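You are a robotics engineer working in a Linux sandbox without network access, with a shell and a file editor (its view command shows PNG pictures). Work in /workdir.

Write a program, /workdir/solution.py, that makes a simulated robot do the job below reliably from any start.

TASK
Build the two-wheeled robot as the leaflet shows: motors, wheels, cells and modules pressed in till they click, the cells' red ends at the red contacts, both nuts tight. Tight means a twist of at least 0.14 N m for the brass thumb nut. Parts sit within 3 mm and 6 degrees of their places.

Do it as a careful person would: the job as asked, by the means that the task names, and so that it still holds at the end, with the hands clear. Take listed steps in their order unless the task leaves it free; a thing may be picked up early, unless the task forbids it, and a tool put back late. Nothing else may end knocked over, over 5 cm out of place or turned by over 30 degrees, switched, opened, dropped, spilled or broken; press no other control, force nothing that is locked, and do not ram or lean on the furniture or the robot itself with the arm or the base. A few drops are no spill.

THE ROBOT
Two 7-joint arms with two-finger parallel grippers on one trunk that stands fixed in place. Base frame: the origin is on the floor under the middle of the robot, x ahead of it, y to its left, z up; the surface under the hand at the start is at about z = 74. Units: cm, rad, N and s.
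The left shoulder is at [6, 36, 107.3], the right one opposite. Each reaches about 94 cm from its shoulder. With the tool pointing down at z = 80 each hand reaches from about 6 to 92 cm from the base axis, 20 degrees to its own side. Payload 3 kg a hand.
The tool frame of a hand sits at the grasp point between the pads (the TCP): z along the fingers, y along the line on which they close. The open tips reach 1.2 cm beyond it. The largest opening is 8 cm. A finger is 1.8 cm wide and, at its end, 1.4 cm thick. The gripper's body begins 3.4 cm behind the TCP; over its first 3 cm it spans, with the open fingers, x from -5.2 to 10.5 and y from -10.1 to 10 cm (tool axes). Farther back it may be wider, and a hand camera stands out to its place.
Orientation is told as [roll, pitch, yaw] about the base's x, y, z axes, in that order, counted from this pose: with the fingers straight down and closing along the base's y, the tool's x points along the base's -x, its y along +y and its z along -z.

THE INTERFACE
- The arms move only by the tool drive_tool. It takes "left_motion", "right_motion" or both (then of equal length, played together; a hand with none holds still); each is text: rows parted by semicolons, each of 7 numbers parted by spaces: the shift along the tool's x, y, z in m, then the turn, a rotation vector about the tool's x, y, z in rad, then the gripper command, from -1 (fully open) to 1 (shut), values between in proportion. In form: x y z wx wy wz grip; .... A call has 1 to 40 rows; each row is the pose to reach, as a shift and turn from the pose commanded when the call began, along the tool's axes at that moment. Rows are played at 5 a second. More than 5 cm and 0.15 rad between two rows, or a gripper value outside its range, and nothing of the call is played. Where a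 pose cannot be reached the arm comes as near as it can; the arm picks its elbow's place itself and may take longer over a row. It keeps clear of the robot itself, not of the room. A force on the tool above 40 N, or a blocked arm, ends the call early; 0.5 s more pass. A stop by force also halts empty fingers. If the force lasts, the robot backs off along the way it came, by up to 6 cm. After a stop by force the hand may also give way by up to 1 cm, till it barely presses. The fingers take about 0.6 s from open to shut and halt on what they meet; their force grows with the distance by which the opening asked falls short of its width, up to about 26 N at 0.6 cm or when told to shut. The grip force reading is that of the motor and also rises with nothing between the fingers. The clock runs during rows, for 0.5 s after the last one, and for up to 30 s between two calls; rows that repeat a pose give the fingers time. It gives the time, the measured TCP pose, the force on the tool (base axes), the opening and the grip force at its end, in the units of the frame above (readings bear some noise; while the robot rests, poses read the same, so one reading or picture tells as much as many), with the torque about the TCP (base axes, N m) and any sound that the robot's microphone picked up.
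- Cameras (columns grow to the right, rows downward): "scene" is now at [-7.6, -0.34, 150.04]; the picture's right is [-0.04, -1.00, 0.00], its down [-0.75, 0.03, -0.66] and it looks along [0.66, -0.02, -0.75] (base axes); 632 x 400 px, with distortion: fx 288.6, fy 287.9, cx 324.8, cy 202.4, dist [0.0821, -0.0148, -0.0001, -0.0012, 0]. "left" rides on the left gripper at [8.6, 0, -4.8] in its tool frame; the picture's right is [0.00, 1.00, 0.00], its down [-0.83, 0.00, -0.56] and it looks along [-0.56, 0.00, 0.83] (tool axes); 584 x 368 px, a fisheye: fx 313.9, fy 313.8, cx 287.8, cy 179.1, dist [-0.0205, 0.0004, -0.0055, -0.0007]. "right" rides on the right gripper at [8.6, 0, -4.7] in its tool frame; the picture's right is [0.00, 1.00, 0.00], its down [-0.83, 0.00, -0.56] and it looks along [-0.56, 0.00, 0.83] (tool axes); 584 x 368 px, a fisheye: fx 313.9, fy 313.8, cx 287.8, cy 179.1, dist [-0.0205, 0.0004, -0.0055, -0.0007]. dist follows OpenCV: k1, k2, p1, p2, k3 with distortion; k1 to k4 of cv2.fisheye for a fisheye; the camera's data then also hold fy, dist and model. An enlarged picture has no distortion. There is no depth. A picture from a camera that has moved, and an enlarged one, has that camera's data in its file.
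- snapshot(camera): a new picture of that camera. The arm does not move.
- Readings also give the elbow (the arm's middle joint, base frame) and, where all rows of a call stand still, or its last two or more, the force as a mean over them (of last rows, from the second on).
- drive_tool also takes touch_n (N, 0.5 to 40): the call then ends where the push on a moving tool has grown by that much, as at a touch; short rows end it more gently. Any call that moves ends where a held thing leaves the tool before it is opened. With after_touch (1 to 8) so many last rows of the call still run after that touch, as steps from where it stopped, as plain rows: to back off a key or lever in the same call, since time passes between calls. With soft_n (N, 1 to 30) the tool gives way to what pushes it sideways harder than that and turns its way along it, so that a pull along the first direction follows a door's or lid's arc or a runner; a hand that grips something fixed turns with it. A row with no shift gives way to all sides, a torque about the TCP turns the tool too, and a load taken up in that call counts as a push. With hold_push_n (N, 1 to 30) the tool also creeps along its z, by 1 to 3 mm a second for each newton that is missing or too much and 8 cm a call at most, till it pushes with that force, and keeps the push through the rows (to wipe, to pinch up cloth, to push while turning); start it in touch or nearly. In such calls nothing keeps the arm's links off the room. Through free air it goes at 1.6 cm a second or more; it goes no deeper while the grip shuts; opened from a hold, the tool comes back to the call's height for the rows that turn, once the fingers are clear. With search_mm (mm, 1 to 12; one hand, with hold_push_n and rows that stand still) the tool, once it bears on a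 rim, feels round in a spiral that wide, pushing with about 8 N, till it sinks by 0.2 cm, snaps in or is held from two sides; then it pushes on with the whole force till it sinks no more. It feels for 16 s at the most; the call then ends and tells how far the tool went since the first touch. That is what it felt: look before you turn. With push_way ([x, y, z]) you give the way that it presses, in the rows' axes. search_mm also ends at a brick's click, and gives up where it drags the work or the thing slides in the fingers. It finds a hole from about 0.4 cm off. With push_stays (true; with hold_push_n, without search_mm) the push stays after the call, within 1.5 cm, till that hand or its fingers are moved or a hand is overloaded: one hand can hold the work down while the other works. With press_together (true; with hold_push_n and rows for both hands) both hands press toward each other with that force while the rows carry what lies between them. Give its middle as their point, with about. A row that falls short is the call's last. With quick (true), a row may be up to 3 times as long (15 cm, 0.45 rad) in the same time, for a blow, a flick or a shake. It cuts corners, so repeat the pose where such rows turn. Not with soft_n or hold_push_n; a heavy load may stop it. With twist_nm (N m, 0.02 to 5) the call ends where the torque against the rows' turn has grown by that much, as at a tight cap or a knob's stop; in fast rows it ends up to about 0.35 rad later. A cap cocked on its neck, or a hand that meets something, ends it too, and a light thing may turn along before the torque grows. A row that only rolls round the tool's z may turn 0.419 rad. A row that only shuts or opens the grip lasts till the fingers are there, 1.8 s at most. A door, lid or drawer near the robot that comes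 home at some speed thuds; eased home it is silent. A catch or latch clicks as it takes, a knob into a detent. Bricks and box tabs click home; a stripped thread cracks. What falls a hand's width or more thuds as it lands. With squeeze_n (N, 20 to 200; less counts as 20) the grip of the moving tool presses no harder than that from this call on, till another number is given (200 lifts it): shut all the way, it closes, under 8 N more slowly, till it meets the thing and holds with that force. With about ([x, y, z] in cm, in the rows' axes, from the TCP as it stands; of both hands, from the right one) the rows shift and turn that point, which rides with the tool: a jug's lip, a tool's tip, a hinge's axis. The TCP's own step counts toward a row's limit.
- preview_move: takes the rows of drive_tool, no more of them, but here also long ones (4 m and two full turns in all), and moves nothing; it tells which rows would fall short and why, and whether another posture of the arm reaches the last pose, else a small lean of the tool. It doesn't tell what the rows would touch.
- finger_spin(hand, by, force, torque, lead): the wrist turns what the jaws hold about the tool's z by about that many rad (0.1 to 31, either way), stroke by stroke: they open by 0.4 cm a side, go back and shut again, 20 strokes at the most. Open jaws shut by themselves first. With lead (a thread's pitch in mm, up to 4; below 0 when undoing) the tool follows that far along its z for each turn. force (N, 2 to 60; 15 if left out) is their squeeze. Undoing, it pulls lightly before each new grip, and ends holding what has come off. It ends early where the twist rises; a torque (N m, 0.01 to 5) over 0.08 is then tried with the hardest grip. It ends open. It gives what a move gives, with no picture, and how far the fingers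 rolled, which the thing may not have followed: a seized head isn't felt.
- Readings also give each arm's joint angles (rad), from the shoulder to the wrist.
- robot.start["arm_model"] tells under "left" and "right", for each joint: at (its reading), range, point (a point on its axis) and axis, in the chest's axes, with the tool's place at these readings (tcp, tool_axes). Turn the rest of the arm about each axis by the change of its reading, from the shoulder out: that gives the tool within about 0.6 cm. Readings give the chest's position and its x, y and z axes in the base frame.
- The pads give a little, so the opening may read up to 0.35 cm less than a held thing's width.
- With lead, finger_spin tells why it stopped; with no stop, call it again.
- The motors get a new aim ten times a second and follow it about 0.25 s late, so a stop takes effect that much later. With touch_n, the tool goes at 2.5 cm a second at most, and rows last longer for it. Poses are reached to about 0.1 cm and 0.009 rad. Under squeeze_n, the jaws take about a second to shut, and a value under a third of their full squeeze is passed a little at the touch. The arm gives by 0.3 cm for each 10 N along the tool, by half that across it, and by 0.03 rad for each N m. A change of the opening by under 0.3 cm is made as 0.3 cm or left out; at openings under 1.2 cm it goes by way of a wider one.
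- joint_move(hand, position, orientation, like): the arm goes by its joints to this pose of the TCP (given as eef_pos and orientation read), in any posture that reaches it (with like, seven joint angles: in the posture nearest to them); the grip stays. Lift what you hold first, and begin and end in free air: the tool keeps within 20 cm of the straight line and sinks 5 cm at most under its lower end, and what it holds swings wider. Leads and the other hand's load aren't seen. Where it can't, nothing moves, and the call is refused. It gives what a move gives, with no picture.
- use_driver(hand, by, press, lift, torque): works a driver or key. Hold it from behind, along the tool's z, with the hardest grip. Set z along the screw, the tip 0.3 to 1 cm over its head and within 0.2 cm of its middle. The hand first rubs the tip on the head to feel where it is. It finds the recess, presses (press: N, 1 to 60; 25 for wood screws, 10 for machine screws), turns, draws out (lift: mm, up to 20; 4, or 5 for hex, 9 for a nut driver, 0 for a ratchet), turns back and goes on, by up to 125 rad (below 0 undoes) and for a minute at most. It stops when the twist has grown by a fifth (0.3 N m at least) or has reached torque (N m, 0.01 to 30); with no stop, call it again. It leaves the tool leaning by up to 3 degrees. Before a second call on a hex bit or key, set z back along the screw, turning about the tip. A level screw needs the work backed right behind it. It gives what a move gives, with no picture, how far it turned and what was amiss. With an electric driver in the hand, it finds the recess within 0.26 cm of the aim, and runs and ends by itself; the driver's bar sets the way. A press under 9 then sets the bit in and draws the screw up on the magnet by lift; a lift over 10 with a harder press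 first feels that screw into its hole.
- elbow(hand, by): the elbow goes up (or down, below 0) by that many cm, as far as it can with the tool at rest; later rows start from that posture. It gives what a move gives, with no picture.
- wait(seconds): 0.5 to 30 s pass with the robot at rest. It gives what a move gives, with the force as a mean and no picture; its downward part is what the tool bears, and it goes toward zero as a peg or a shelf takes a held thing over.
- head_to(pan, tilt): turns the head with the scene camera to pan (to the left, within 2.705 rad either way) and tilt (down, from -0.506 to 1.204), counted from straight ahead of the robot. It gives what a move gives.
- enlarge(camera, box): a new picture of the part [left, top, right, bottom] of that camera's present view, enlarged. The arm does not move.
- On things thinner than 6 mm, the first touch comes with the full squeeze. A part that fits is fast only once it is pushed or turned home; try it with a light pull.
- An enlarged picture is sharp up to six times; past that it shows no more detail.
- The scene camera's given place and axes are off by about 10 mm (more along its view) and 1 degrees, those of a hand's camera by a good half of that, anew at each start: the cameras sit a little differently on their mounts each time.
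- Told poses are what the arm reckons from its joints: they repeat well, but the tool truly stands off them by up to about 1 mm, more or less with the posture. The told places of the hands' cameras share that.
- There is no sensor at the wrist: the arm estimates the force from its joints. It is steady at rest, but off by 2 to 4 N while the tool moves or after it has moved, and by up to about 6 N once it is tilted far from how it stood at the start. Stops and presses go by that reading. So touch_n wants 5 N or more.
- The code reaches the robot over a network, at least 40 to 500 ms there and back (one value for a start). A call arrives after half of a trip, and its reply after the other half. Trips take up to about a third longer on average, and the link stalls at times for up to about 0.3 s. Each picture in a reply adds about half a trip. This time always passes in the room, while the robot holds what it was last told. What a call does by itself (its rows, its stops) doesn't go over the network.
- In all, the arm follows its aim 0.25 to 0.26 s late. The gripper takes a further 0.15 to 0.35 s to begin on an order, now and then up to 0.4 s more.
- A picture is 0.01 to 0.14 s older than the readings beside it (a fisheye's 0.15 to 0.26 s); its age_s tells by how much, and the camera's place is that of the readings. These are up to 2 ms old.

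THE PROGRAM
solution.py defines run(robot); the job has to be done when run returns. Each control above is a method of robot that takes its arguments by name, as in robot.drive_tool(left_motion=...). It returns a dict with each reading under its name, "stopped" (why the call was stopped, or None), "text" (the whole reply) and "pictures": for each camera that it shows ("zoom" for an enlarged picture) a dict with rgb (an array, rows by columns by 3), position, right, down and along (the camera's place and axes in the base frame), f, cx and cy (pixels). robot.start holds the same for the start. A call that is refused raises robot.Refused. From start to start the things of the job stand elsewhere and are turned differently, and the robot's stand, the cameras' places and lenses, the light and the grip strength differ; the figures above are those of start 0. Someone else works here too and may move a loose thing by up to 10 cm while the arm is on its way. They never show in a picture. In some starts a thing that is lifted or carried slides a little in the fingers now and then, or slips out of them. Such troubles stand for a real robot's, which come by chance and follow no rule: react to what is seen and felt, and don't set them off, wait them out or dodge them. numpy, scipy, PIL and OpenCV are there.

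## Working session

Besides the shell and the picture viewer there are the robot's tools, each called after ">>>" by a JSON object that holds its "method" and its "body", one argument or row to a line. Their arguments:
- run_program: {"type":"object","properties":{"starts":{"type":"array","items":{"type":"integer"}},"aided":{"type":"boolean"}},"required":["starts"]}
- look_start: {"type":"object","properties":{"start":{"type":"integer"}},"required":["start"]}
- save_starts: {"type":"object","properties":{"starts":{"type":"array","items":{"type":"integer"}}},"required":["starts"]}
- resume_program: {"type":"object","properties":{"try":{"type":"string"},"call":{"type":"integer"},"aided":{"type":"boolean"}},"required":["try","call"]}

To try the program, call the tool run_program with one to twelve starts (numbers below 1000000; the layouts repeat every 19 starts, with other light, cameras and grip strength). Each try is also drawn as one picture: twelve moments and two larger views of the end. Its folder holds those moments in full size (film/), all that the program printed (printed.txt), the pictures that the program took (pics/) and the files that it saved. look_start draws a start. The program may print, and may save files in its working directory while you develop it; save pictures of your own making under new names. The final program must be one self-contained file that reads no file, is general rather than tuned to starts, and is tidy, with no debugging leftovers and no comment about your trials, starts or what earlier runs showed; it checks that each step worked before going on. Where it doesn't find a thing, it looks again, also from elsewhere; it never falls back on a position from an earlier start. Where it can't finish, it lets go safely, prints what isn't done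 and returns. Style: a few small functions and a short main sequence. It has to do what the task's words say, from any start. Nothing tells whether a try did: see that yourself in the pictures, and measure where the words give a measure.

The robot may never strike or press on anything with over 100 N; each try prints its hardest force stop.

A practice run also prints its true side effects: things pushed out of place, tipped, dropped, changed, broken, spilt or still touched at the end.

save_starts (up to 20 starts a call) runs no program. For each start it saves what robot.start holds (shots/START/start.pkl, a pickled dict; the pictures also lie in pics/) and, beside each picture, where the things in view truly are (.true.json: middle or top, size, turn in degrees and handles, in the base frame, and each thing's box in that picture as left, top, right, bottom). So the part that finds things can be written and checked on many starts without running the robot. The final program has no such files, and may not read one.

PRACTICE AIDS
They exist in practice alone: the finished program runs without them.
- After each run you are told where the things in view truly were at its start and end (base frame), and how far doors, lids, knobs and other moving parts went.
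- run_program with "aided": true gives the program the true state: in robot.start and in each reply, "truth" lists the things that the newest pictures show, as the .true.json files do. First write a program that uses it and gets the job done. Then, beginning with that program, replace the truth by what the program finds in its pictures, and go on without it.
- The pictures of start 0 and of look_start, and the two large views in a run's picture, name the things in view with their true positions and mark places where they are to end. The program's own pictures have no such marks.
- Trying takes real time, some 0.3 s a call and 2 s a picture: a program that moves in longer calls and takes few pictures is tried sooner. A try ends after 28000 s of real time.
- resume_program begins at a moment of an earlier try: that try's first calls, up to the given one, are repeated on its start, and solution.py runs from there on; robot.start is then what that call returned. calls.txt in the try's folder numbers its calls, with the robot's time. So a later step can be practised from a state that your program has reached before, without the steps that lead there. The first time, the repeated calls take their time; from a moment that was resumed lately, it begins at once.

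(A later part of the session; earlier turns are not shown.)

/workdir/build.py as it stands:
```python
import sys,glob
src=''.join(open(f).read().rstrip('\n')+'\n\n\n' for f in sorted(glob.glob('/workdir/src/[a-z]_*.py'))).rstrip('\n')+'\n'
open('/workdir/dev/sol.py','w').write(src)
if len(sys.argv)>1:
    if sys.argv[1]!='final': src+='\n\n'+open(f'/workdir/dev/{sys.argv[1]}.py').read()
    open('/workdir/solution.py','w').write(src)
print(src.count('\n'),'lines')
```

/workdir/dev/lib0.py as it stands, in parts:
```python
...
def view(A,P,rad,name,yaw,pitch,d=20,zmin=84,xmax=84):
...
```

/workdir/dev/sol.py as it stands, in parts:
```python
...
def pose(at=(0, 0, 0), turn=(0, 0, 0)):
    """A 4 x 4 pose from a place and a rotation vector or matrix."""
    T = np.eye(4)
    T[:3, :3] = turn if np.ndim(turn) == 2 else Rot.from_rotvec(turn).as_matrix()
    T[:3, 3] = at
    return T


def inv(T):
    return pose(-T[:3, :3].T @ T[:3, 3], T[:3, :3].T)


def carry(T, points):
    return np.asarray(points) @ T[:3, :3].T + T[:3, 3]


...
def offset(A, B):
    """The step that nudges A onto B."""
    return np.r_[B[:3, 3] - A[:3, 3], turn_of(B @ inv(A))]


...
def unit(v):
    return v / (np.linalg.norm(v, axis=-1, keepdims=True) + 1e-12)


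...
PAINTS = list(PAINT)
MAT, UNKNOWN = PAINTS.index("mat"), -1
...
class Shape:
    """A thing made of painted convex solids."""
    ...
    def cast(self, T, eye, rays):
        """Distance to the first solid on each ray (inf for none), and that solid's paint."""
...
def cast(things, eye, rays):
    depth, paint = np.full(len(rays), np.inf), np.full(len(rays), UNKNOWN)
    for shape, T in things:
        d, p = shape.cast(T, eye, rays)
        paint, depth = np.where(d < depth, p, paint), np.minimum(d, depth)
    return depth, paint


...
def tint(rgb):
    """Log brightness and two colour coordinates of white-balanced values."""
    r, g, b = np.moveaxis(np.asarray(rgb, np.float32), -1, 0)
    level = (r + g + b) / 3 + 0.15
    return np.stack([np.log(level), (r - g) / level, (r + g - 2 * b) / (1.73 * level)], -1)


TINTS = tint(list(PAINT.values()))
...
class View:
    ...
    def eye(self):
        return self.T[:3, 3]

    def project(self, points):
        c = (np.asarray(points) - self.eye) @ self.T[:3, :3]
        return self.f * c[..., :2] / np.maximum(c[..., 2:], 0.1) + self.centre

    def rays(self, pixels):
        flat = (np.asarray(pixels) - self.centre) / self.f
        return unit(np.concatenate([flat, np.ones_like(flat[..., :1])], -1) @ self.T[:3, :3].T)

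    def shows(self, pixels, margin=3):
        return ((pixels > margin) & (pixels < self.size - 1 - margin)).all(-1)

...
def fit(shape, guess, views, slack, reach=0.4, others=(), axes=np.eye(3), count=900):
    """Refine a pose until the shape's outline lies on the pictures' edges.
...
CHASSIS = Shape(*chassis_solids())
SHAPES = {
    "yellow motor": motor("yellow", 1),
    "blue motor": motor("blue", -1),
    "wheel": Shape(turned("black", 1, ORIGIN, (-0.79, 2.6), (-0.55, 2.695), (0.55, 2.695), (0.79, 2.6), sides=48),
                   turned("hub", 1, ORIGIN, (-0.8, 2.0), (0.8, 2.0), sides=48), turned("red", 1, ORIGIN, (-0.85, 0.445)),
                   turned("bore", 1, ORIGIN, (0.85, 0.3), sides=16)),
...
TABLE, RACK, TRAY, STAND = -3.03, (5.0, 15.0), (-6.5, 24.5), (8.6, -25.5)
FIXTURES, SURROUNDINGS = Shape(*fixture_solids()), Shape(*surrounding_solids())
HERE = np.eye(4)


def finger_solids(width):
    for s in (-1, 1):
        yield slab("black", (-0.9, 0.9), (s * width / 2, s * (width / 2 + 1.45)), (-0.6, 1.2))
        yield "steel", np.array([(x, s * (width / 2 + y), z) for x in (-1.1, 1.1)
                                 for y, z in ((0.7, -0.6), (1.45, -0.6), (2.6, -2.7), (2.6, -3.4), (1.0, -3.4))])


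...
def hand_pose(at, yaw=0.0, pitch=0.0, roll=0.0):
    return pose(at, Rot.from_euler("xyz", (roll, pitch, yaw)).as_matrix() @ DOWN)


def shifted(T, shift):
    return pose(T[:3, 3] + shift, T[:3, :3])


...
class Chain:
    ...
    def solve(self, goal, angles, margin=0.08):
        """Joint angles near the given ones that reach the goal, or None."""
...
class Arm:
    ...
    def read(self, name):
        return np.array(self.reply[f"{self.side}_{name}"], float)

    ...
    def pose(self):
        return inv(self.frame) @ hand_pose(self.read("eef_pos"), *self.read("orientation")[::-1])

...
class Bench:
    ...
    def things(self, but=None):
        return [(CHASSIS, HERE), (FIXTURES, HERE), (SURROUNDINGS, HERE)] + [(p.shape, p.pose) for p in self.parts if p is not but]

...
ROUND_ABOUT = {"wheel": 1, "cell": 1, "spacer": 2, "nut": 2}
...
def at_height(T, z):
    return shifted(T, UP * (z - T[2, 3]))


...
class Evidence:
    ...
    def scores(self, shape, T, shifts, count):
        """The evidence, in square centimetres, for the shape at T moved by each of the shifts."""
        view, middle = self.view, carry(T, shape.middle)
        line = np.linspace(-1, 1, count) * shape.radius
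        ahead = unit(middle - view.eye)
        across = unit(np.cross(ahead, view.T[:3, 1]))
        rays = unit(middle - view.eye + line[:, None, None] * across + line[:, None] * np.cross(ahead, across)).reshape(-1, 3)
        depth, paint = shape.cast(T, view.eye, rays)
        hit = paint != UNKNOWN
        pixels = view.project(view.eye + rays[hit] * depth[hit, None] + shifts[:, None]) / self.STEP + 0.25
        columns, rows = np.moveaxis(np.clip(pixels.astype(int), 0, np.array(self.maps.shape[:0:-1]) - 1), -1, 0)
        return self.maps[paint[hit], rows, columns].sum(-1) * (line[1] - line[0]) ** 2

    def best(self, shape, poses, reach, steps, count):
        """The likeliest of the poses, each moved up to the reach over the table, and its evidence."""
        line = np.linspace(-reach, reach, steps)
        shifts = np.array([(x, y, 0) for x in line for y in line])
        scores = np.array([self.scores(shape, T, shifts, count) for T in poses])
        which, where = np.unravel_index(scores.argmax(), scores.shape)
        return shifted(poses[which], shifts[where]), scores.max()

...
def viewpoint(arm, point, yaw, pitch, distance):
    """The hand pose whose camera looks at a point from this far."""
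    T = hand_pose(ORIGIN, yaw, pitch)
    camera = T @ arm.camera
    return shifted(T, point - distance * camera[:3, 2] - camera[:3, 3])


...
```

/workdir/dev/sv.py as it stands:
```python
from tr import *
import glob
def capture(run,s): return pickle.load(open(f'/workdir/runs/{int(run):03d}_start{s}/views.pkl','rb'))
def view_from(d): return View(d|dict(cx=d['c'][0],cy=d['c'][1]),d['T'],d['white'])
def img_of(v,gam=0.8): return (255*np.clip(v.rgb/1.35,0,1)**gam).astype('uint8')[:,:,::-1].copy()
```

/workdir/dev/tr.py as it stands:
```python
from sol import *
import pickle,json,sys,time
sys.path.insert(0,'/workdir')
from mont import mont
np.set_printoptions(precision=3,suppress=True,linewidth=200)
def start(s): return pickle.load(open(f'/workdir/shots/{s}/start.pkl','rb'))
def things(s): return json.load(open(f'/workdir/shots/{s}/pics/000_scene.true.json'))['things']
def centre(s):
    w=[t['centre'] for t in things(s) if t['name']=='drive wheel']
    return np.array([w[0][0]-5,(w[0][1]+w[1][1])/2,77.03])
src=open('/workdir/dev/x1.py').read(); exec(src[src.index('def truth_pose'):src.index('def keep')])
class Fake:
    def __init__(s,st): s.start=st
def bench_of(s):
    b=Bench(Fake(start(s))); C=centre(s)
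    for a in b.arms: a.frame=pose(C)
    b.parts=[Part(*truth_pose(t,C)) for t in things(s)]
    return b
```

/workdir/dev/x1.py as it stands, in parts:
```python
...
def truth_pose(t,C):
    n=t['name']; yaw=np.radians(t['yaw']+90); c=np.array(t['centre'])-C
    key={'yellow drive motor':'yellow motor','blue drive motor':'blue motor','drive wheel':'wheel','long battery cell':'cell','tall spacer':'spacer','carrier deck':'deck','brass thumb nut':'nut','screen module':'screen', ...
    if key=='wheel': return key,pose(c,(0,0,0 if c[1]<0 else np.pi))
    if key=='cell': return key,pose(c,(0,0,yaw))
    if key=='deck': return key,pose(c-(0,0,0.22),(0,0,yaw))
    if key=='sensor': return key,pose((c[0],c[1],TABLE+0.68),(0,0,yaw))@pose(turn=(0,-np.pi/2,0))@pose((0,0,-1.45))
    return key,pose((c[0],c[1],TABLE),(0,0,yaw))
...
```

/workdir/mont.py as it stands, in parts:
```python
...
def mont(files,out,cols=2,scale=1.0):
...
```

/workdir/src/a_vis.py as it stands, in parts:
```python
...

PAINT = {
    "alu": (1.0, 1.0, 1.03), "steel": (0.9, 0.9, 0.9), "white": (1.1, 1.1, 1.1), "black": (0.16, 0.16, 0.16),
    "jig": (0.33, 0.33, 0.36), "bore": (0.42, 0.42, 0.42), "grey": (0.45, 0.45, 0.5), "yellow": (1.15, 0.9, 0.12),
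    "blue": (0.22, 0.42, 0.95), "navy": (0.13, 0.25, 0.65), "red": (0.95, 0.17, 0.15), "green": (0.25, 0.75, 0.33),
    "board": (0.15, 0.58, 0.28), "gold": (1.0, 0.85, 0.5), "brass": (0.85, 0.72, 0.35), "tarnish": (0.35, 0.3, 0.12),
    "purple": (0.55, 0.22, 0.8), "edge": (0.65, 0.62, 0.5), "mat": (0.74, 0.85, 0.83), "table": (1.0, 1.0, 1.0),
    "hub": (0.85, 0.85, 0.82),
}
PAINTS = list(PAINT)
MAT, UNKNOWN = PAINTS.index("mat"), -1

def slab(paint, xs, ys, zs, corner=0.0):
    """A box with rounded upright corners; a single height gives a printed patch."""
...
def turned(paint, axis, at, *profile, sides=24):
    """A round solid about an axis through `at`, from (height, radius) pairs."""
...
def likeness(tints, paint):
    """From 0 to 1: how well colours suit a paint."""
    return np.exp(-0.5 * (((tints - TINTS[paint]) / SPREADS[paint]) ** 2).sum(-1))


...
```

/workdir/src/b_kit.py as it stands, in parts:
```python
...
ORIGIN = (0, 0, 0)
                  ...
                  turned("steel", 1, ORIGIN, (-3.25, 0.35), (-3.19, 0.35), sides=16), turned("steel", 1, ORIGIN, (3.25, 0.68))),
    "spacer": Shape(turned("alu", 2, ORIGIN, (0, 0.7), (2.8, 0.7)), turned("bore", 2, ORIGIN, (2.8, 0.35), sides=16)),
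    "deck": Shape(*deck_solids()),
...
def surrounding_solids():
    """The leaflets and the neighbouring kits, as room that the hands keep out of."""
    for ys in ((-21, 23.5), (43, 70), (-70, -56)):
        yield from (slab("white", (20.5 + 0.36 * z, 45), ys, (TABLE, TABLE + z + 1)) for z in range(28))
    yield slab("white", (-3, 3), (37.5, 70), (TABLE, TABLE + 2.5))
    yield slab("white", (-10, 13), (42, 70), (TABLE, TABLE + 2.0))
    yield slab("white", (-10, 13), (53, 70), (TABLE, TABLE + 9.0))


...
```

View /workdir/v/a.png

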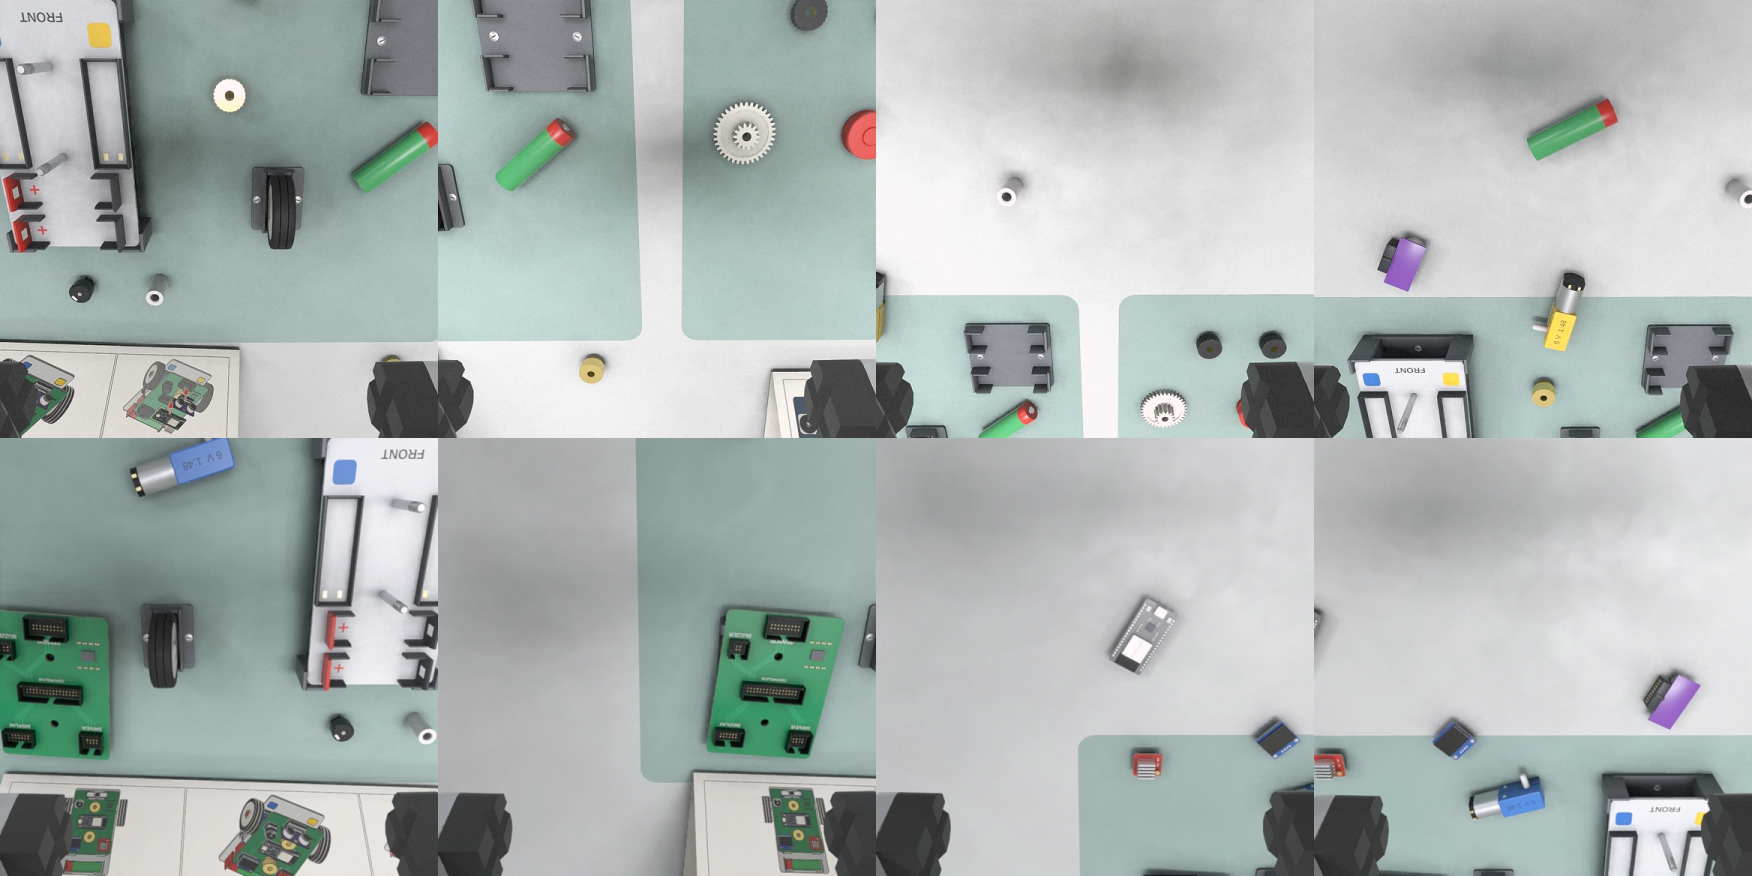

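```bash
cd /workdir/dev; cat >> sv.py <<'E'
def lighting(v):
    t=tint(cv2.resize(v.rgb,None,fx=0.25,fy=0.25,interpolation=cv2.INTER_AREA)); sc=v.f/4/max(v.eye[2]-TABLE,1)
    G=TINTS[[MAT,PAINTS.index('table')]]
    d=t[...,None,:]-G; k=np.linalg.norm(d[...,1:],axis=-1).argmin(-1); d=np.take_along_axis(d,k[...,None,None],-2)[...,0,:]
    w0=np.exp(-0.5*(d[...,1:]**2).sum(-1)/0.04**2); L=np.zeros(t.shape[:2],'float32')
    for sp in (0.3,0.12):
        w=w0*np.exp(-0.5*((d[...,0]-L)/sp)**2)
        L=cv2.GaussianBlur(w*d[...,0],(0,0),1.5*sc)/(cv2.GaussianBlur(w,(0,0),1.5*sc)+1e-3)
    return cv2.resize(L,tuple(v.size)),d,w,k
E
python - <<'E'
from sv import *
from collections import defaultdict
D=defaultdict(list); Gd=defaultdict(list)
for s in (1,2,3,6):
    c=capture(15,s); C=centre(s); parts=[truth_pose(t,C) for t in things(s)]
    for d in c['views']:
        if d['tag']!='tile': continue
        v=view_from(d); L,dd,w,k=lighting(v); t=tint(v.rgb); t[...,0]-=L
        t4=cv2.resize(t,w.shape[::-1],interpolation=cv2.INTER_AREA); raw=cv2.resize(tint(v.rgb),w.shape[::-1],interpolation=cv2.INTER_AREA)
        for j in (0,1):
            m=(k==j)&(w>0.2)
            if m.sum()>500: Gd[j].append(np.r_[np.median(raw[m],0),t4[m].std(0)])
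        F=(Shape(*finger_solids(d['width'])),d['hand'])
        for n,T in parts+[('chassis',HERE),('fix',HERE)]:
            sh=SHAPES.get(n,CHASSIS if n=='chassis' else FIXTURES)
            if n in SHAPES:
                if not v.shows(v.project(carry(T,sh.middle)),40): continue
                T,seen,_=fit(sh,T,[v],(0.3,0.3,0.3,.1,.1,.1) if n=='deck' else (0.3,0.3,0.03,.003,.003,.05),0.3,[(CHASSIS,HERE),(FIXTURES,HERE),F])
                if seen<0.3: print('low',s,n,round(seen,2)); continue
            px=np.stack(np.meshgrid(np.arange(2,v.size[0],3),np.arange(2,v.size[1],3)),-1).reshape(-1,2); r=v.rays(px)
            de,p=sh.cast(T,v.eye,r); d2,_=cast([F,(CHASSIS,HERE)],v.eye,r[p>=0]); ok=np.zeros(len(r),bool); ok[p>=0]=de[p>=0]<=d2+1e-3
            for q in np.unique(p[ok]): D[(n,PAINTS[q])].append(t[px[ok&(p==q),1],px[ok&(p==q),0]])
for j in Gd: print('ground',j,np.mean(Gd[j],0),np.std(Gd[j],0)[:3])
print(TINTS[[MAT,PAINTS.index('table')]])
for k in sorted(D,key=lambda k:k[::-1]):
    a=np.concatenate(D[k]); q=np.percentile(a,[16,50,84],axis=0)
    if len(a)>60: print(f'{k[1]:8}{k[0]:13}{len(a):6}','model',TINTS[PAINTS.index(k[1])].round(2),'med',q[1].round(2),'sd',((q[2]-q[0])/2).round(2))
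E
```

```text
low 2 nut 0.0
low 6 screen 0.25
ground 0 [ 0.039 -0.121 -0.041  0.038  0.007  0.006] [0.082 0.014 0.016]
ground 1 [0.238 0.001 0.    0.039 0.007 0.015] [0.076 0.016 0.016]
[[-0.044 -0.115 -0.042]
 [ 0.14   0.     0.   ]]
alu     chassis       47621 model [ 0.15  0.   -0.03] med [ 0.17  0.   -0.03] sd [0.08 0.01 0.02]
alu     spacer         1071 model [ 0.15  0.   -0.03] med [-0.13  0.01  0.  ] sd [0.32 0.03 0.02]
black   blue motor      163 model [-1.17  0.    0.  ] med [-0.74  0.02  0.03] sd [0.47 0.04 0.11]
black   buzzer          619 model [-1.17  0.    0.  ] med [-0.98 -0.04 -0.02] sd [0.17 0.06 0.02]
black   chassis        8493 model [-1.17  0.    0.  ] med [-0.86 -0.01 -0.03] sd [0.31 0.02 0.02]
black   controller      315 model [-1.17  0.    0.  ] med [-0.99  0.01 -0.  ] sd [0.16 0.02 0.02]
black   deck           5058 model [-1.17  0.    0.  ] med [-1.21 -0.08  0.04] sd [0.35 0.2  0.07]
black   screen          614 model [-1.17  0.    0.  ] med [-0.97 -0.    0.01] sd [0.12 0.04 0.08]
black   sensor          760 model [-1.17  0.    0.  ] med [-0.76 -0.01 -0.03] sd [0.28 0.04 0.03]
black   wheel          3081 model [-1.17  0.    0.  ] med [-0.96  0.    0.02] sd [0.15 0.02 0.02]
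black   yellow motor    281 model [-1.17  0.    0.  ] med [-0.98  0.    0.03] sd [0.34 0.03 0.07]
blue    blue motor     1516 model [-0.39 -0.29 -1.07] med [-0.18 -0.24 -0.68] sd [0.28 0.06 0.15]
blue    chassis         711 model [-0.39 -0.29 -1.07] med [-0.24 -0.26 -0.71] sd [0.04 0.08 0.15]
board   deck          15213 model [-0.72 -0.88  0.2 ] med [-0.41 -0.66  0.06] sd [0.13 0.13 0.03]
bore    deck            152 model [-0.56  0.    0.  ] med [-1.25 -0.17  0.08] sd [0.5  0.23 0.07]
bore    spacer          128 model [-0.56  0.    0.  ] med [-0.85  0.02  0.02] sd [0.33 0.01 0.02]
brass   nut            1145 model [-0.24  0.16  0.64] med [-0.01  0.11  0.5 ] sd [0.41 0.06 0.15]
edge    deck            254 model [-0.3   0.04  0.21] med [-0.38 -0.17  0.06] sd [0.13 0.07 0.03]
green   cell           4927 model [-0.52 -0.84  0.33] med [-0.31 -0.64  0.19] sd [0.14 0.12 0.04]
grey    controller     1657 model [-0.48  0.   -0.09] med [-0.27  0.   -0.03] sd [0.19 0.02 0.03]
grey    deck            205 model [-0.48  0.   -0.09] med [-0.31 -0.03 -0.01] sd [0.12 0.11 0.03]
hub     wheel           356 model [-0.01  0.    0.04] med [-0.18  0.01  0.05] sd [0.38 0.02 0.02]
jig     fix           55481 model [-0.71  0.   -0.07] med [-0.47 -0.03 -0.03] sd [0.42 0.28 0.06]
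navy    screen          287 model [-0.71 -0.24 -1.08] med [-0.42 -0.17 -0.58] sd [0.14 0.07 0.22]
purple  sensor         2360 model [-0.4   0.49 -0.71] med [-0.17  0.28 -0.49] sd [0.13 0.09 0.12]
red     cell            977 model [-0.56  1.36  0.83] med [-0.39  0.97  0.62] sd [0.21 0.33 0.2 ]
red     chassis        1217 model [-0.56  1.36  0.83] med [-0.51  0.7   0.43] sd [0.28 0.41 0.27]
red     driver          352 model [-0.56  1.36  0.83] med [-0.5   0.8   0.51] sd [0.12 0.22 0.13]
steel   blue motor      695 model [0.05 0.   0.  ] med [-0.03 -0.   -0.02] sd [0.28 0.03 0.03]
steel   cell             77 model [0.05 0.   0.  ] med [-0.28 -0.01  0.05] sd [0.29 0.1  0.04]
steel   chassis        1508 model [0.05 0.   0.  ] med [-0.17 -0.   -0.03] sd [0.15 0.02 0.02]
steel   driver          464 model [0.05 0.   0.  ] med [-0.19  0.02  0.01] sd [0.39 0.14 0.09]
steel   sensor          101 model [0.05 0.   0.  ] med [-0.46 -0.08 -0.05] sd [0.19 0.06 0.06]
steel   yellow motor    661 model [0.05 0.   0.  ] med [-0.07 -0.   -0.  ] sd [0.25 0.03 0.03]
tarnish nut              89 model [-0.9   0.12  0.58] med [-1.05  0.13  0.64] sd [0.38 0.07 0.24]
white   blue motor       76 model [0.22 0.   0.  ] med [ 0.16  0.   -0.02] sd [0.17 0.03 0.02]
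white   controller      758 model [0.22 0.   0.  ] med [0.35 0.01 0.  ] sd [0.19 0.03 0.02]
white   yellow motor     84 model [0.22 0.   0.  ] med [0.09 0.02 0.03] sd [0.24 0.03 0.04]
yellow  chassis         661 model [-0.14  0.29  1.2 ] med [-0.01  0.24  0.93] sd [0.05 0.05 0.12]
yellow  yellow motor   1289 model [-0.14  0.29  1.2 ] med [0.03 0.2  0.86] sd [0.23 0.07 0.17]
```

```bash
cd /workdir; cp -r src src_v1; python - <<'E'
import numpy as np
T=dict(blue=(-0.2,-0.25,-0.72),board=(-0.42,-0.68,0.07),brass=(-0.08,0.12,0.5),green=(-0.32,-0.65,0.2),navy=(-0.42,-0.2,-0.68),purple=(-0.18,0.3,-0.5),red=(-0.42,0.97,0.6),yellow=(0,0.22,0.9),tarnish=(-1.0,0.13,0.6),grey=(-0.3,0,-0.03),jig=(-0.58,0,-0.04))
for k,(a,b,c) in T.items():
    L=np.exp(a); print(k,np.linalg.solve([[1/3]*3,[1,-1,0],[1,1,-2]],[L-0.15,b*L,c*1.73*L]).round(2))
E
```

```text
blue [0.4  0.6  1.01]
board [0.3  0.74 0.48]
brass [0.96 0.85 0.51]
green [0.38 0.85 0.49]
navy [0.31 0.44 0.76]
purple [0.69 0.44 0.93]
red [0.94 0.3  0.28]
yellow [1.22 1.   0.33]
tarnish [0.31 0.26 0.09]
grey [0.58 0.58 0.6 ]
jig [0.4  0.4  0.42]
```

```bash
cd /workdir/dev; python - <<'E'
from sv import *
ims=[]
for s in (1,2,3,6):
    c=capture(15,s); K=22
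    xs=np.arange(-16,26,1/K); ys=np.arange(30,56,1/K); G=np.stack([*np.meshgrid(xs,ys),np.full((len(ys),len(xs)),TABLE+0.8)],-1)
    out=np.zeros(G.shape,'uint8')
    for d in [d for d in c['views'] if d['tag']=='tile' and d['side']=='left'][2:0:-1]:
        v=view_from(d); px=v.project(G); m=v.shows(px)&((px[...,1]<470)|(out.sum(-1)==0)); out[m]=cv2.remap(img_of(v),px.astype('float32'),None,1)[m]
    for x in range(-15,26,5): cv2.line(out,(int((x+16)*K),0),(int((x+16)*K),999),(0,0,255),1); cv2.putText(out,str(x),(int((x+16)*K)+2,12),0,0.4,(0,0,255))
    for y in range(35,56,5): cv2.line(out,(0,int((y-30)*K)),(999,int((y-30)*K)),(0,0,255),1); cv2.putText(out,str(y),(2,int((y-30)*K)-2),0,0.4,(0,0,255))
    ims.append(out)
mont(ims,'/workdir/v/a.png',2,0.8)
E
```

```text
(no output)
```

View /workdir/v/a.png

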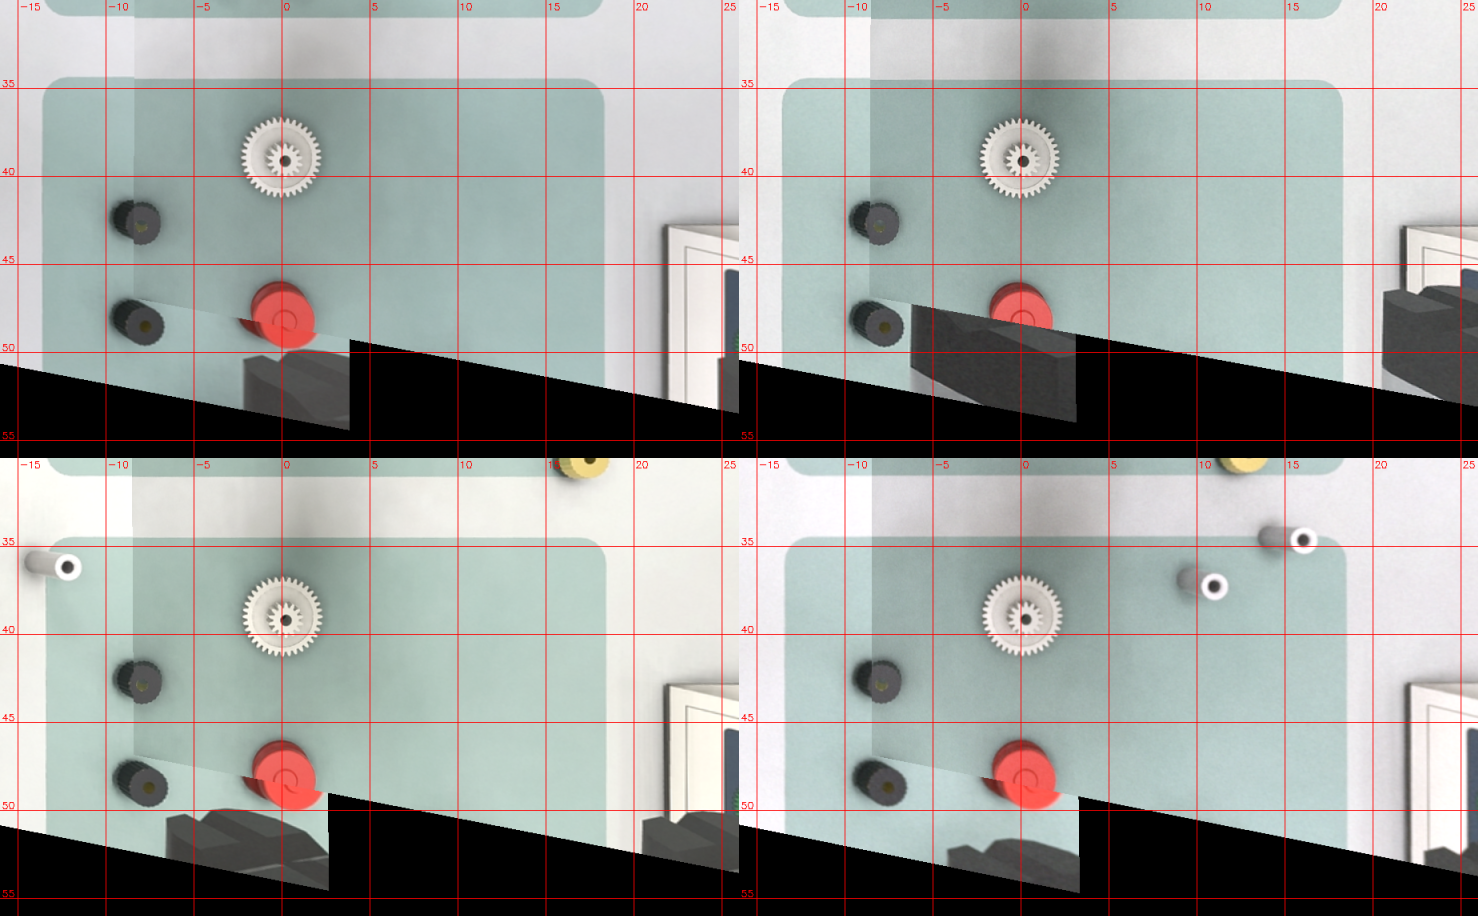

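```bash
cd /workdir; python - <<'E'
import re
s=open('src/a_vis.py').read()
a=s.index('PAINT = {'); b=s.index('PAINTS = list')
s=s[:a]+'''PAINT = {
    "alu": (1.0, 1.0, 1.03), "steel": (0.76, 0.76, 0.76), "white": (1.15, 1.15, 1.15), "black": (0.22, 0.22, 0.22),
    "jig": (0.4, 0.4, 0.42), "grey": (0.58, 0.58, 0.6), "yellow": (1.22, 1.0, 0.33), "blue": (0.4, 0.6, 1.01),
    "navy": (0.31, 0.44, 0.76), "red": (0.94, 0.3, 0.28), "green": (0.38, 0.85, 0.49), "board": (0.3, 0.74, 0.48),
    "gold": (1.0, 0.85, 0.5), "brass": (0.96, 0.85, 0.51), "tarnish": (0.31, 0.26, 0.09), "purple": (0.69, 0.44, 0.93),
    "edge": (0.65, 0.62, 0.5), "mat": (0.74, 0.85, 0.83), "table": (1.0, 1.0, 1.0),
}
'''+s[b:]
s=s.replace('MAT, UNKNOWN = PAINTS.index("mat"), -1','GROUNDS, UNKNOWN = [PAINTS.index("mat"), PAINTS.index("table")], -1')
open('src/a_vis.py','w').write(s)
s=open('src/b_kit.py').read()
s=s.replace('"spacer": Shape(turned("alu", 2, ORIGIN, (0, 0.7), (2.8, 0.7)), turned("bore", 2, ORIGIN, (2.8, 0.35), sides=16)),',
'''"spacer": Shape(turned("steel", 2, ORIGIN, (0.01, 0.7), (2.79, 0.7)), *(turned("white", 2, ORIGIN, (z, 0.7)) for z in (0.007, 2.793)),
                    *(turned("black", 2, ORIGIN, (z, 0.35), sides=16) for z in (0, 2.8))),''')
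s=s.replace('"bore"','"black"').replace('"hub"','"steel"')
a=s.index('    yield slab("white", (-3, 3), (37.5'); b=s.index('    yield slab("white", (-10, 13), (53')
s=s[:a]+'''    for x, y, radius in ((0, 39, 2.5), (0, 48, 2.1), (-8.5, 42.4, 1.4), (-8.5, 48.3, 1.4)):
        yield turned("white", 2, (x, y, TABLE), (0, radius), (2.3, radius), sides=12)
    yield slab("white", (7, 13), (51, 70), (TABLE, TABLE + 2.0))
'''+s[b:]
open('src/b_kit.py','w').write(s)
E
cat > src/g_find.py <<'E'
# ---------------------------------------------------------------- finding things

def evenly_lit(tints, scale):
    """Tints with the slow changes of brightness taken out, as the bare table and mat show them."""
    misses = tints[..., None, :] - TINTS[GROUNDS]
    nearest = np.linalg.norm(misses[..., 1:], axis=-1).argmin(-1)
    miss, light = np.take_along_axis(misses, nearest[..., None, None], -2)[..., 0, :], 0
    for spread in (0.3, 0.12):
        weight = np.exp(-0.5 * (((miss[..., 1:] / 0.04) ** 2).sum(-1) + ((miss[..., 0] - light) / spread) ** 2))
        light = np.divide(*(cv2.GaussianBlur(x, (0, 0), 1.5 * scale) + least for x, least in ((weight * miss[..., 0], 0), (weight, 0.02))))
    return tints - light[..., None] * np.float32((1, 0, 0))


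class Evidence:
    """For each pixel of a view: how much better each paint explains it than the table and the known things do."""

    def __init__(self, view, things):
        self.view, self.step = view, 2
        self.scale = view.f / self.step / max(view.eye[2] - TABLE, 1)
        tints = evenly_lit(tint(cv2.resize(view.rgb, None, fx=1 / self.step, fy=1 / self.step, interpolation=cv2.INTER_AREA)), self.scale)
        fits = np.array([likeness(tints, paint) for paint in range(len(PAINTS))])
        misses = (tints[..., None, :] - TINTS[GROUNDS]) / (0.1, 0.045, 0.045)
        shade = np.where(misses[..., 0] < 0, np.minimum(misses[..., 0] ** 2, 3 + misses[..., 0] ** 2 / 9), misses[..., 0] ** 2)
        usual = np.exp(-0.5 * (shade + (misses[..., 1:] ** 2).sum(-1))).max(-1)
        expected, rim = self.painted(things), np.ones((int(0.5 * self.scale) | 3,) * 2, np.uint8)
        for paint in np.unique(expected[expected < 254]):
            usual = np.maximum(usual, fits[paint] * cv2.dilate((expected == paint).astype(np.uint8), rim))
        self.open = cv2.erode((expected != 254).astype(np.uint8), rim, borderValue=0) > 0
        self.maps = np.log((fits + 0.05) / (usual + 0.05)).astype(np.float32) * self.open

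    def painted(self, things):
        """The paint that the things give each pixel: 254 where nothing is to be sought, 255 for none."""
        expected = np.full(self.view.size[::-1] // self.step + self.view.size[::-1] % 2 * (self.view.size[::-1] // 2 % 2), 255, np.uint8)
        solids = [(carry(T, points), paint if paint != "hidden" else None) for shape, T in things for paint, points in shape.solids]
        for points, paint in sorted(solids, key=lambda solid: solid[0][:, 2].max()):
            if ((points - self.view.eye) @ self.view.T[:3, 2]).min() > 1:
                pixels = np.clip(self.view.project(points) / self.step, -3000, 3000)
                cv2.fillConvexPoly(expected, cv2.convexHull(pixels.round().astype(np.int32)), PAINTS.index(paint) if paint else 254)
        return expected
E
grep -n "steel\|black" src/b_kit.py | grep -n finger -A3; grep -n "finger_solids" -A6 src/b_kit.py
```

```text
112:def finger_solids(width):
113-    for s in (-1, 1):
114-        yield slab("black", (-0.9, 0.9), (s * width / 2, s * (width / 2 + 1.45)), (-0.6, 1.2))
115-        yield "steel", np.array([(x, s * (width / 2 + y), z) for x in (-1.1, 1.1)
116-                                 for y, z in ((0.7, -0.6), (1.45, -0.6), (2.6, -2.7), (2.6, -3.4), (1.0, -3.4))])
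117-
118-
```

```bash
cd /workdir; cat > src/g_find.py <<'E'
# ---------------------------------------------------------------- finding things

def evenly_lit(tints, scale):
    """Tints with the slow changes of brightness taken out, as the bare table and mat show them."""
    misses = tints[..., None, :] - TINTS[GROUNDS]
    nearest = np.linalg.norm(misses[..., 1:], axis=-1).argmin(-1)
    miss, light = np.take_along_axis(misses, nearest[..., None, None], -2)[..., 0, :], 0
    for spread in (0.3, 0.12):
        weight = np.exp(-0.5 * (((miss[..., 1:] / 0.04) ** 2).sum(-1) + ((miss[..., 0] - light) / spread) ** 2))
        light = cv2.GaussianBlur(weight * miss[..., 0], (0, 0), 1.5 * scale) / (cv2.GaussianBlur(weight, (0, 0), 1.5 * scale) + 0.02)
    return tints - light[..., None] * np.float32((1, 0, 0))


class Evidence:
    """For each pixel of a view, at half its size: how much better each paint explains it than the table and the known things do."""

    def __init__(self, view, things=()):
        self.view, self.scale = view, view.f / 2 / (view.eye[2] - TABLE)
        tints = evenly_lit(tint(cv2.resize(view.rgb, None, fx=0.5, fy=0.5, interpolation=cv2.INTER_AREA)), self.scale)
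        self.maps = np.array([likeness(tints, paint) for paint in range(len(PAINTS))])
        light, *colour = np.moveaxis((tints[..., None, :] - TINTS[GROUNDS]) / (0.1, 0.045, 0.045), -1, 0)
        shade = np.where(light < 0, np.minimum(light ** 2, 3 + light ** 2 / 9), light ** 2)
        usual, painted = np.exp(-0.5 * (shade + np.square(colour).sum(0))).max(-1), self.painted(things)
        for paint in np.unique(painted[painted != UNKNOWN]):
            usual = np.maximum(usual, self.maps[paint] * self.widened(painted == paint))
        self.maps = np.log((self.maps + 0.05) / (usual + 0.05)).astype(np.float32)
        self.open = np.pad(np.ones(np.subtract(usual.shape, 2), bool), 1)
        self.maps *= self.open

    def painted(self, things):
        """The paint that the things give each pixel."""
        image = np.full(self.maps.shape[1:], UNKNOWN, np.int16)
        solids = [(PAINTS.index(paint), carry(T, points)) for shape, T in things for paint, points in shape.solids]
        for paint, points in sorted(solids, key=lambda solid: solid[1][:, 2].max()):
            pixels = np.clip(self.view.project(points) / 2, -3000, 3000)
            cv2.fillConvexPoly(image, cv2.convexHull(pixels.round().astype(np.int32)), paint)
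        return image

    def widened(self, mask):
        return cv2.dilate(mask.astype(np.uint8), np.ones((int(0.6 * self.scale) | 1,) * 2, np.uint8)) > 0

    def leave_out(self, *things):
        self.open &= ~self.widened(self.painted(things) != UNKNOWN)
        self.maps *= self.open

    def cells(self, points):
        pixels = (self.view.project(points) / 2 + 0.25).astype(int)
        return np.clip(pixels[..., 1], 0, self.open.shape[0] - 1), np.clip(pixels[..., 0], 0, self.open.shape[1] - 1)

    def scores(self, shape, T, shifts, count):
        """The evidence, in square centimetres, for the shape at T moved by each of the shifts."""
        view, middle = self.view, carry(T, shape.middle)
        line = np.linspace(-1, 1, count) * shape.radius
        ahead = unit(middle - view.eye)
        across = unit(np.cross(ahead, view.T[:3, 1]))
        rays = unit(middle - view.eye + line[:, None, None] * across + line[:, None] * np.cross(ahead, across)).reshape(-1, 3)
        depth, paint = shape.cast(T, view.eye, rays)
        hit = paint != UNKNOWN
        rows, columns = self.cells(view.eye + rays[hit] * depth[hit, None] + shifts[:, None])
        return self.maps[paint[hit], rows, columns].sum(-1) * (line[1] - line[0]) ** 2

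    def best(self, shape, poses, reach, steps, count):
        """The likeliest of the poses, each moved up to the reach over the table, and its evidence."""
        line = np.linspace(-reach, reach, steps)
        shifts = np.array([(x, y, 0) for x in line for y in line])
        scores = np.array([self.scores(shape, T, shifts, count) for T in poses])
        which, where = np.unravel_index(scores.argmax(), scores.shape)
        return shifted(poses[which], shifts[where]), scores.max()

    def spots(self, shape):
        """Points of the table over which the shape's paints stand out, the strongest first."""
        strength = cv2.GaussianBlur(np.maximum(self.maps[np.unique(shape.paint)].max(0), 0), (0, 0), 0.25 * shape.radius * self.scale)
        size = int(2 * shape.radius * self.scale) | 1
        peaks = np.argwhere((strength == cv2.dilate(strength, np.ones((size, size), np.uint8))) & (strength > 0.4))
        rays = self.view.rays(peaks[np.argsort(-strength[tuple(peaks.T)]), ::-1] * 2)
        return (self.view.eye + rays * (TABLE + 1.3 - self.view.eye[2]) / rays[:, 2:]) * (1, 1, 0)


def spun(kind, T):
    """T turned in even steps about the upright through the part's middle."""
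    if kind in ROUND_ABOUT and abs(T[2, ROUND_ABOUT[kind]]) > 0.9:
        return [T]
    middle = pose(carry(T, SHAPES[kind].middle))
    return [middle @ pose(turn=(0, 0, angle)) @ inv(middle) @ T for angle in np.radians(np.arange(0, 360, 15))]


def resting(kind, down):
    """A part's pose on the table at the origin, with this side down."""
    shape, R = SHAPES[kind], Rot.align_vectors([(0, 0, -1)], [down])[0].as_matrix()
    return pose((*-(R @ shape.middle)[:2], TABLE - (shape.points @ R[2]).min()), R)


def bedded(kind, T):
    """T at the height of the holder that is made for this kind, if it lies over that."""
    for holder, spot, reach, height in BEDS:
        if holder == kind and np.abs(T[:2, 3] - spot).max() < reach:
            return at_height(T, TABLE + height)
    return T


Sighting = namedtuple("Sighting", "score seen kind pose")


def recognise(evidence, kind, T, others):
    """Refine a rough pose of a resting part, trying its other turns as well."""
    shape, T = SHAPES[kind], bedded(kind, T)
    slack = (0.5, 0.5, 0.5, 0.1, 0.1, 0.1) if kind == "deck" else (0.5, 0.5, 0.03, 0.003, 0.003, 0.1 if spun(kind, T)[1:] else 0.001)
    for _ in range(3):
        T, seen, _ = fit(shape, T, [evidence.view], slack, 0.2 + 0.13 * shape.radius, others, count=500)
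        better, score = evidence.best(shape, spun(kind, T), 0.12, 3, 44)
        if seen < 0.2 or np.linalg.norm(offset(T, better)[3:]) < 0.1:
            break
        T = better
    return Sighting(score, seen, kind, T)


def sightings(evidence, restings, others):
    """The parts that a view shows, of the given kinds and resting poses."""
    rough = []
    for kind, T in restings:
        shape = SHAPES[kind]
        for spot in evidence.spots(shape)[:6]:
            found, score = evidence.best(shape, spun(kind, shifted(T, spot)), 0.7 * shape.radius, 15, 18)
            rough.append(Sighting(score, 0, kind, found))
    for score, _, kind, T in sorted(rough, key=lambda sighting: -sighting.score):
        shape = SHAPES[kind]
        if evidence.best(shape, [T], 0, 1, 18)[1] > max(0.6 * score, 0.35 * shape.radius ** 2):
            found = recognise(evidence, kind, T, others)
            whole = evidence.open[evidence.cells(carry(found.pose, shape.wires))].mean()
            LOG(found, whole)
            if found.seen > 0.4:
                evidence.leave_out((shape, found.pose))
                if whole > 0.85:
                    yield found


def viewpoint(arm, point, yaw, pitch, distance):
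    """The hand pose whose camera looks at a point from this far."""
    T = hand_pose(ORIGIN, yaw, pitch)
    camera = T @ arm.camera
    return shifted(T, point - distance * camera[:3, 2] - camera[:3, 3])
E
python - <<'E'
s=open('/workdir/src/b_kit.py').read()
s=s.replace('HERE = np.eye(4)\n','''BEDS = [("cell", TRAY, 3.2, 1.19), ("deck", STAND, 6.5, 1.45), *(("wheel", (RACK[0], s * RACK[1]), 1.5, 3.0) for s in (-1, 1))]
HERE = np.eye(4)
''')
open('/workdir/src/b_kit.py','w').write(s)
E
python build.py; cat > dev/t_find.py <<'E'
from sv import *
import sol
CUR=[]
def LOG(f,whole): CUR.append((f,whole))
sol.LOG=LOG
def test(run,s,show=False):
    c=capture(run,s); C=centre(s%19); parts=[truth_pose(t,C) for t in things(s%19)]; got=set(); ims=[]; t0=time.time()
    R=[(k,resting(k,(-1,0,0) if k=='sensor' else (0,0,-1))) for k in SHAPES]
    for i,d in enumerate(d for d in c['views'] if d['tag']=='tile'):
        v=view_from(d); F=(Shape(*finger_solids(d['width'])),d['hand']); known=[(CHASSIS,HERE),(FIXTURES,HERE)]
        E=Evidence(v,known); E.leave_out(F,(SURROUNDINGS,HERE)); CUR.clear()
        if show: ims.append(cv2.resize(np.where(E.open[...,None],(np.clip(E.maps[:-2].max(0),0,3)*80).astype('uint8')[...,None],np.uint8((90,0,0))),(584,584)))
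        list(sightings(E,R,known+[F]))
        for f,whole in CUR:
            m=carry(f.pose,SHAPES[f.kind].middle); ds=[np.linalg.norm(carry(T,SHAPES[k].middle)-m) for k,T in parts]; j=int(np.argmin(ds)); k,T=parts[j]
            ang=np.degrees(np.linalg.norm(offset(T,f.pose)[3:])) if k not in ROUND_ABOUT else np.degrees(np.arccos(np.clip(T[:3,ROUND_ABOUT[k]]@f.pose[:3,ROUND_ABOUT[k]],-1,1)))
            ok=k==f.kind and ds[j]<0.7; acc=f.seen>0.4 and whole>0.85
            if ok and acc: got.add(j)
            ALL.append((ok,f.kind,f.seen,f.score/SHAPES[f.kind].radius**2,whole))
            if (not ok and f.seen>0.28) or (ok and whole>0.85 and (f.seen<0.5 or ang>8 or ds[j]>0.35)): print(f'  {s} v{i}','ok ' if ok else 'BAD','ACC' if acc else '   ',f.kind,m.round(1),f'seen {f.seen:.2f} q {f.score/SHAPES[f.kind].radius**2:.2f} whole {whole:.2f} near {k} {ds[j]:.2f} ang {ang:.0f}')
    print(s,'missed',[(k,T[:2,3].round()) for j,(k,T) in enumerate(parts) if j not in got],f'{time.time()-t0:.0f}s',flush=True)
    if show: mont(ims,'/workdir/v/a.png',4,0.6)
ALL=[]
if __name__=='__main__':
    for a in sys.argv[1:]: test(*map(int,a.split(':')),show=len(sys.argv)==2)
    for k in SHAPES:
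        a=np.array([x[2:4] for x in ALL if x[0] and x[1]==k and x[4]>0.85])
        if len(a): print(k,len(a),'seen',a[:,0].min().round(2),np.median(a[:,0]).round(2),'q',a[:,1].min().round(2),np.median(a[:,1]).round(2))
E
cd dev; python t_find.py 15:2
```

```text
1208 lines
  2 v2 BAD     nut [-11.3  12.8  -2.2] seen 0.68 q 0.56 whole 0.23 near yellow motor 1.13 ang 165
  2 v2 BAD     spacer [-14.4  15.   -1.6] seen 0.45 q 0.78 whole 0.71 near yellow motor 3.26 ang 165
  2 v4 BAD     cell [ 25.8 -23.4  -2.1] seen 0.31 q 0.62 whole 0.75 near deck 16.90 ang 80
  2 v4 BAD     wheel [ 20.8 -21.8  -0.3] seen 0.30 q 0.33 whole 0.42 near deck 12.16 ang 48
  2 v4 BAD     sensor [ 22.2 -24.7  -2.3] seen 0.36 q 0.46 whole 0.25 near deck 13.33 ang 134
  2 v4 BAD     screen [ 21.3 -23.3  -2.4] seen 0.34 q 0.76 whole 0.72 near deck 12.44 ang 137
  2 v4 BAD     driver [ 21.3 -22.3  -2.1] seen 0.28 q 0.79 whole 0.91 near deck 12.55 ang 6
  2 v4 BAD     buzzer [ 21.6 -23.5  -2.1] seen 0.45 q 1.09 whole 0.64 near deck 12.78 ang 93
  2 v4 BAD     nut [ 25.  -22.6  -2.2] seen 0.30 q 0.79 whole 0.51 near deck 16.19 ang 5
  2 v4 BAD     spacer [ 19.9 -22.1  -1.6] seen 0.38 q 0.71 whole 0.60 near deck 11.21 ang 5
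  2 v5 BAD     yellow motor [ 28.5 -30.8  -1.9] seen 0.30 q 0.41 whole 0.67 near deck 20.76 ang 173
  2 v5 BAD     spacer [ 25.3 -30.   -1.6] seen 0.33 q 2.07 whole 1.00 near deck 17.48 ang 5
  2 v5 BAD     controller [ 20.1 -22.   -2.4] seen 0.29 q 0.37 whole 0.73 near deck 11.43 ang 79
  2 v5 BAD     wheel [ 25.1 -30.6  -0.3] seen 0.41 q 0.16 whole 0.74 near deck 17.46 ang 178
  2 v5 BAD     sensor [ 20.8 -21.3  -2.3] seen 0.34 q 0.21 whole 0.52 near deck 12.29 ang 135
  2 v5 BAD     spacer [ 20.9 -22.6  -1.6] seen 0.35 q 1.06 whole 0.84 near deck 12.11 ang 5
  2 v5 BAD     buzzer [ 21.5 -22.4  -2.1] seen 0.48 q 1.12 whole 0.74 near deck 12.76 ang 105
  2 v7 BAD     spacer [-23.6 -27.7  -1.6] seen 0.66 q 0.46 whole 0.14 near controller 2.37 ang 120
2 missed [] 28s
yellow motor 1 seen 0.72 0.72 q 2.0 2.0
blue motor 2 seen 0.69 0.69 q 1.65 1.74
wheel 2 seen 0.77 0.77 q 0.58 0.62
cell 3 seen 0.78 0.8 q 2.48 2.48
spacer 3 seen 0.75 0.76 q 1.29 1.45
deck 2 seen 0.57 0.58 q 3.17 3.22
nut 3 seen 0.59 0.75 q 0.56 3.59
screen 2 seen 0.69 0.71 q 3.03 3.32
driver 2 seen 0.51 0.61 q 1.83 1.88
buzzer 2 seen 0.73 0.76 q 2.34 2.41
sensor 2 seen 0.73 0.75 q 3.63 3.64
controller 1 seen 0.79 0.79 q 2.21 2.21
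```

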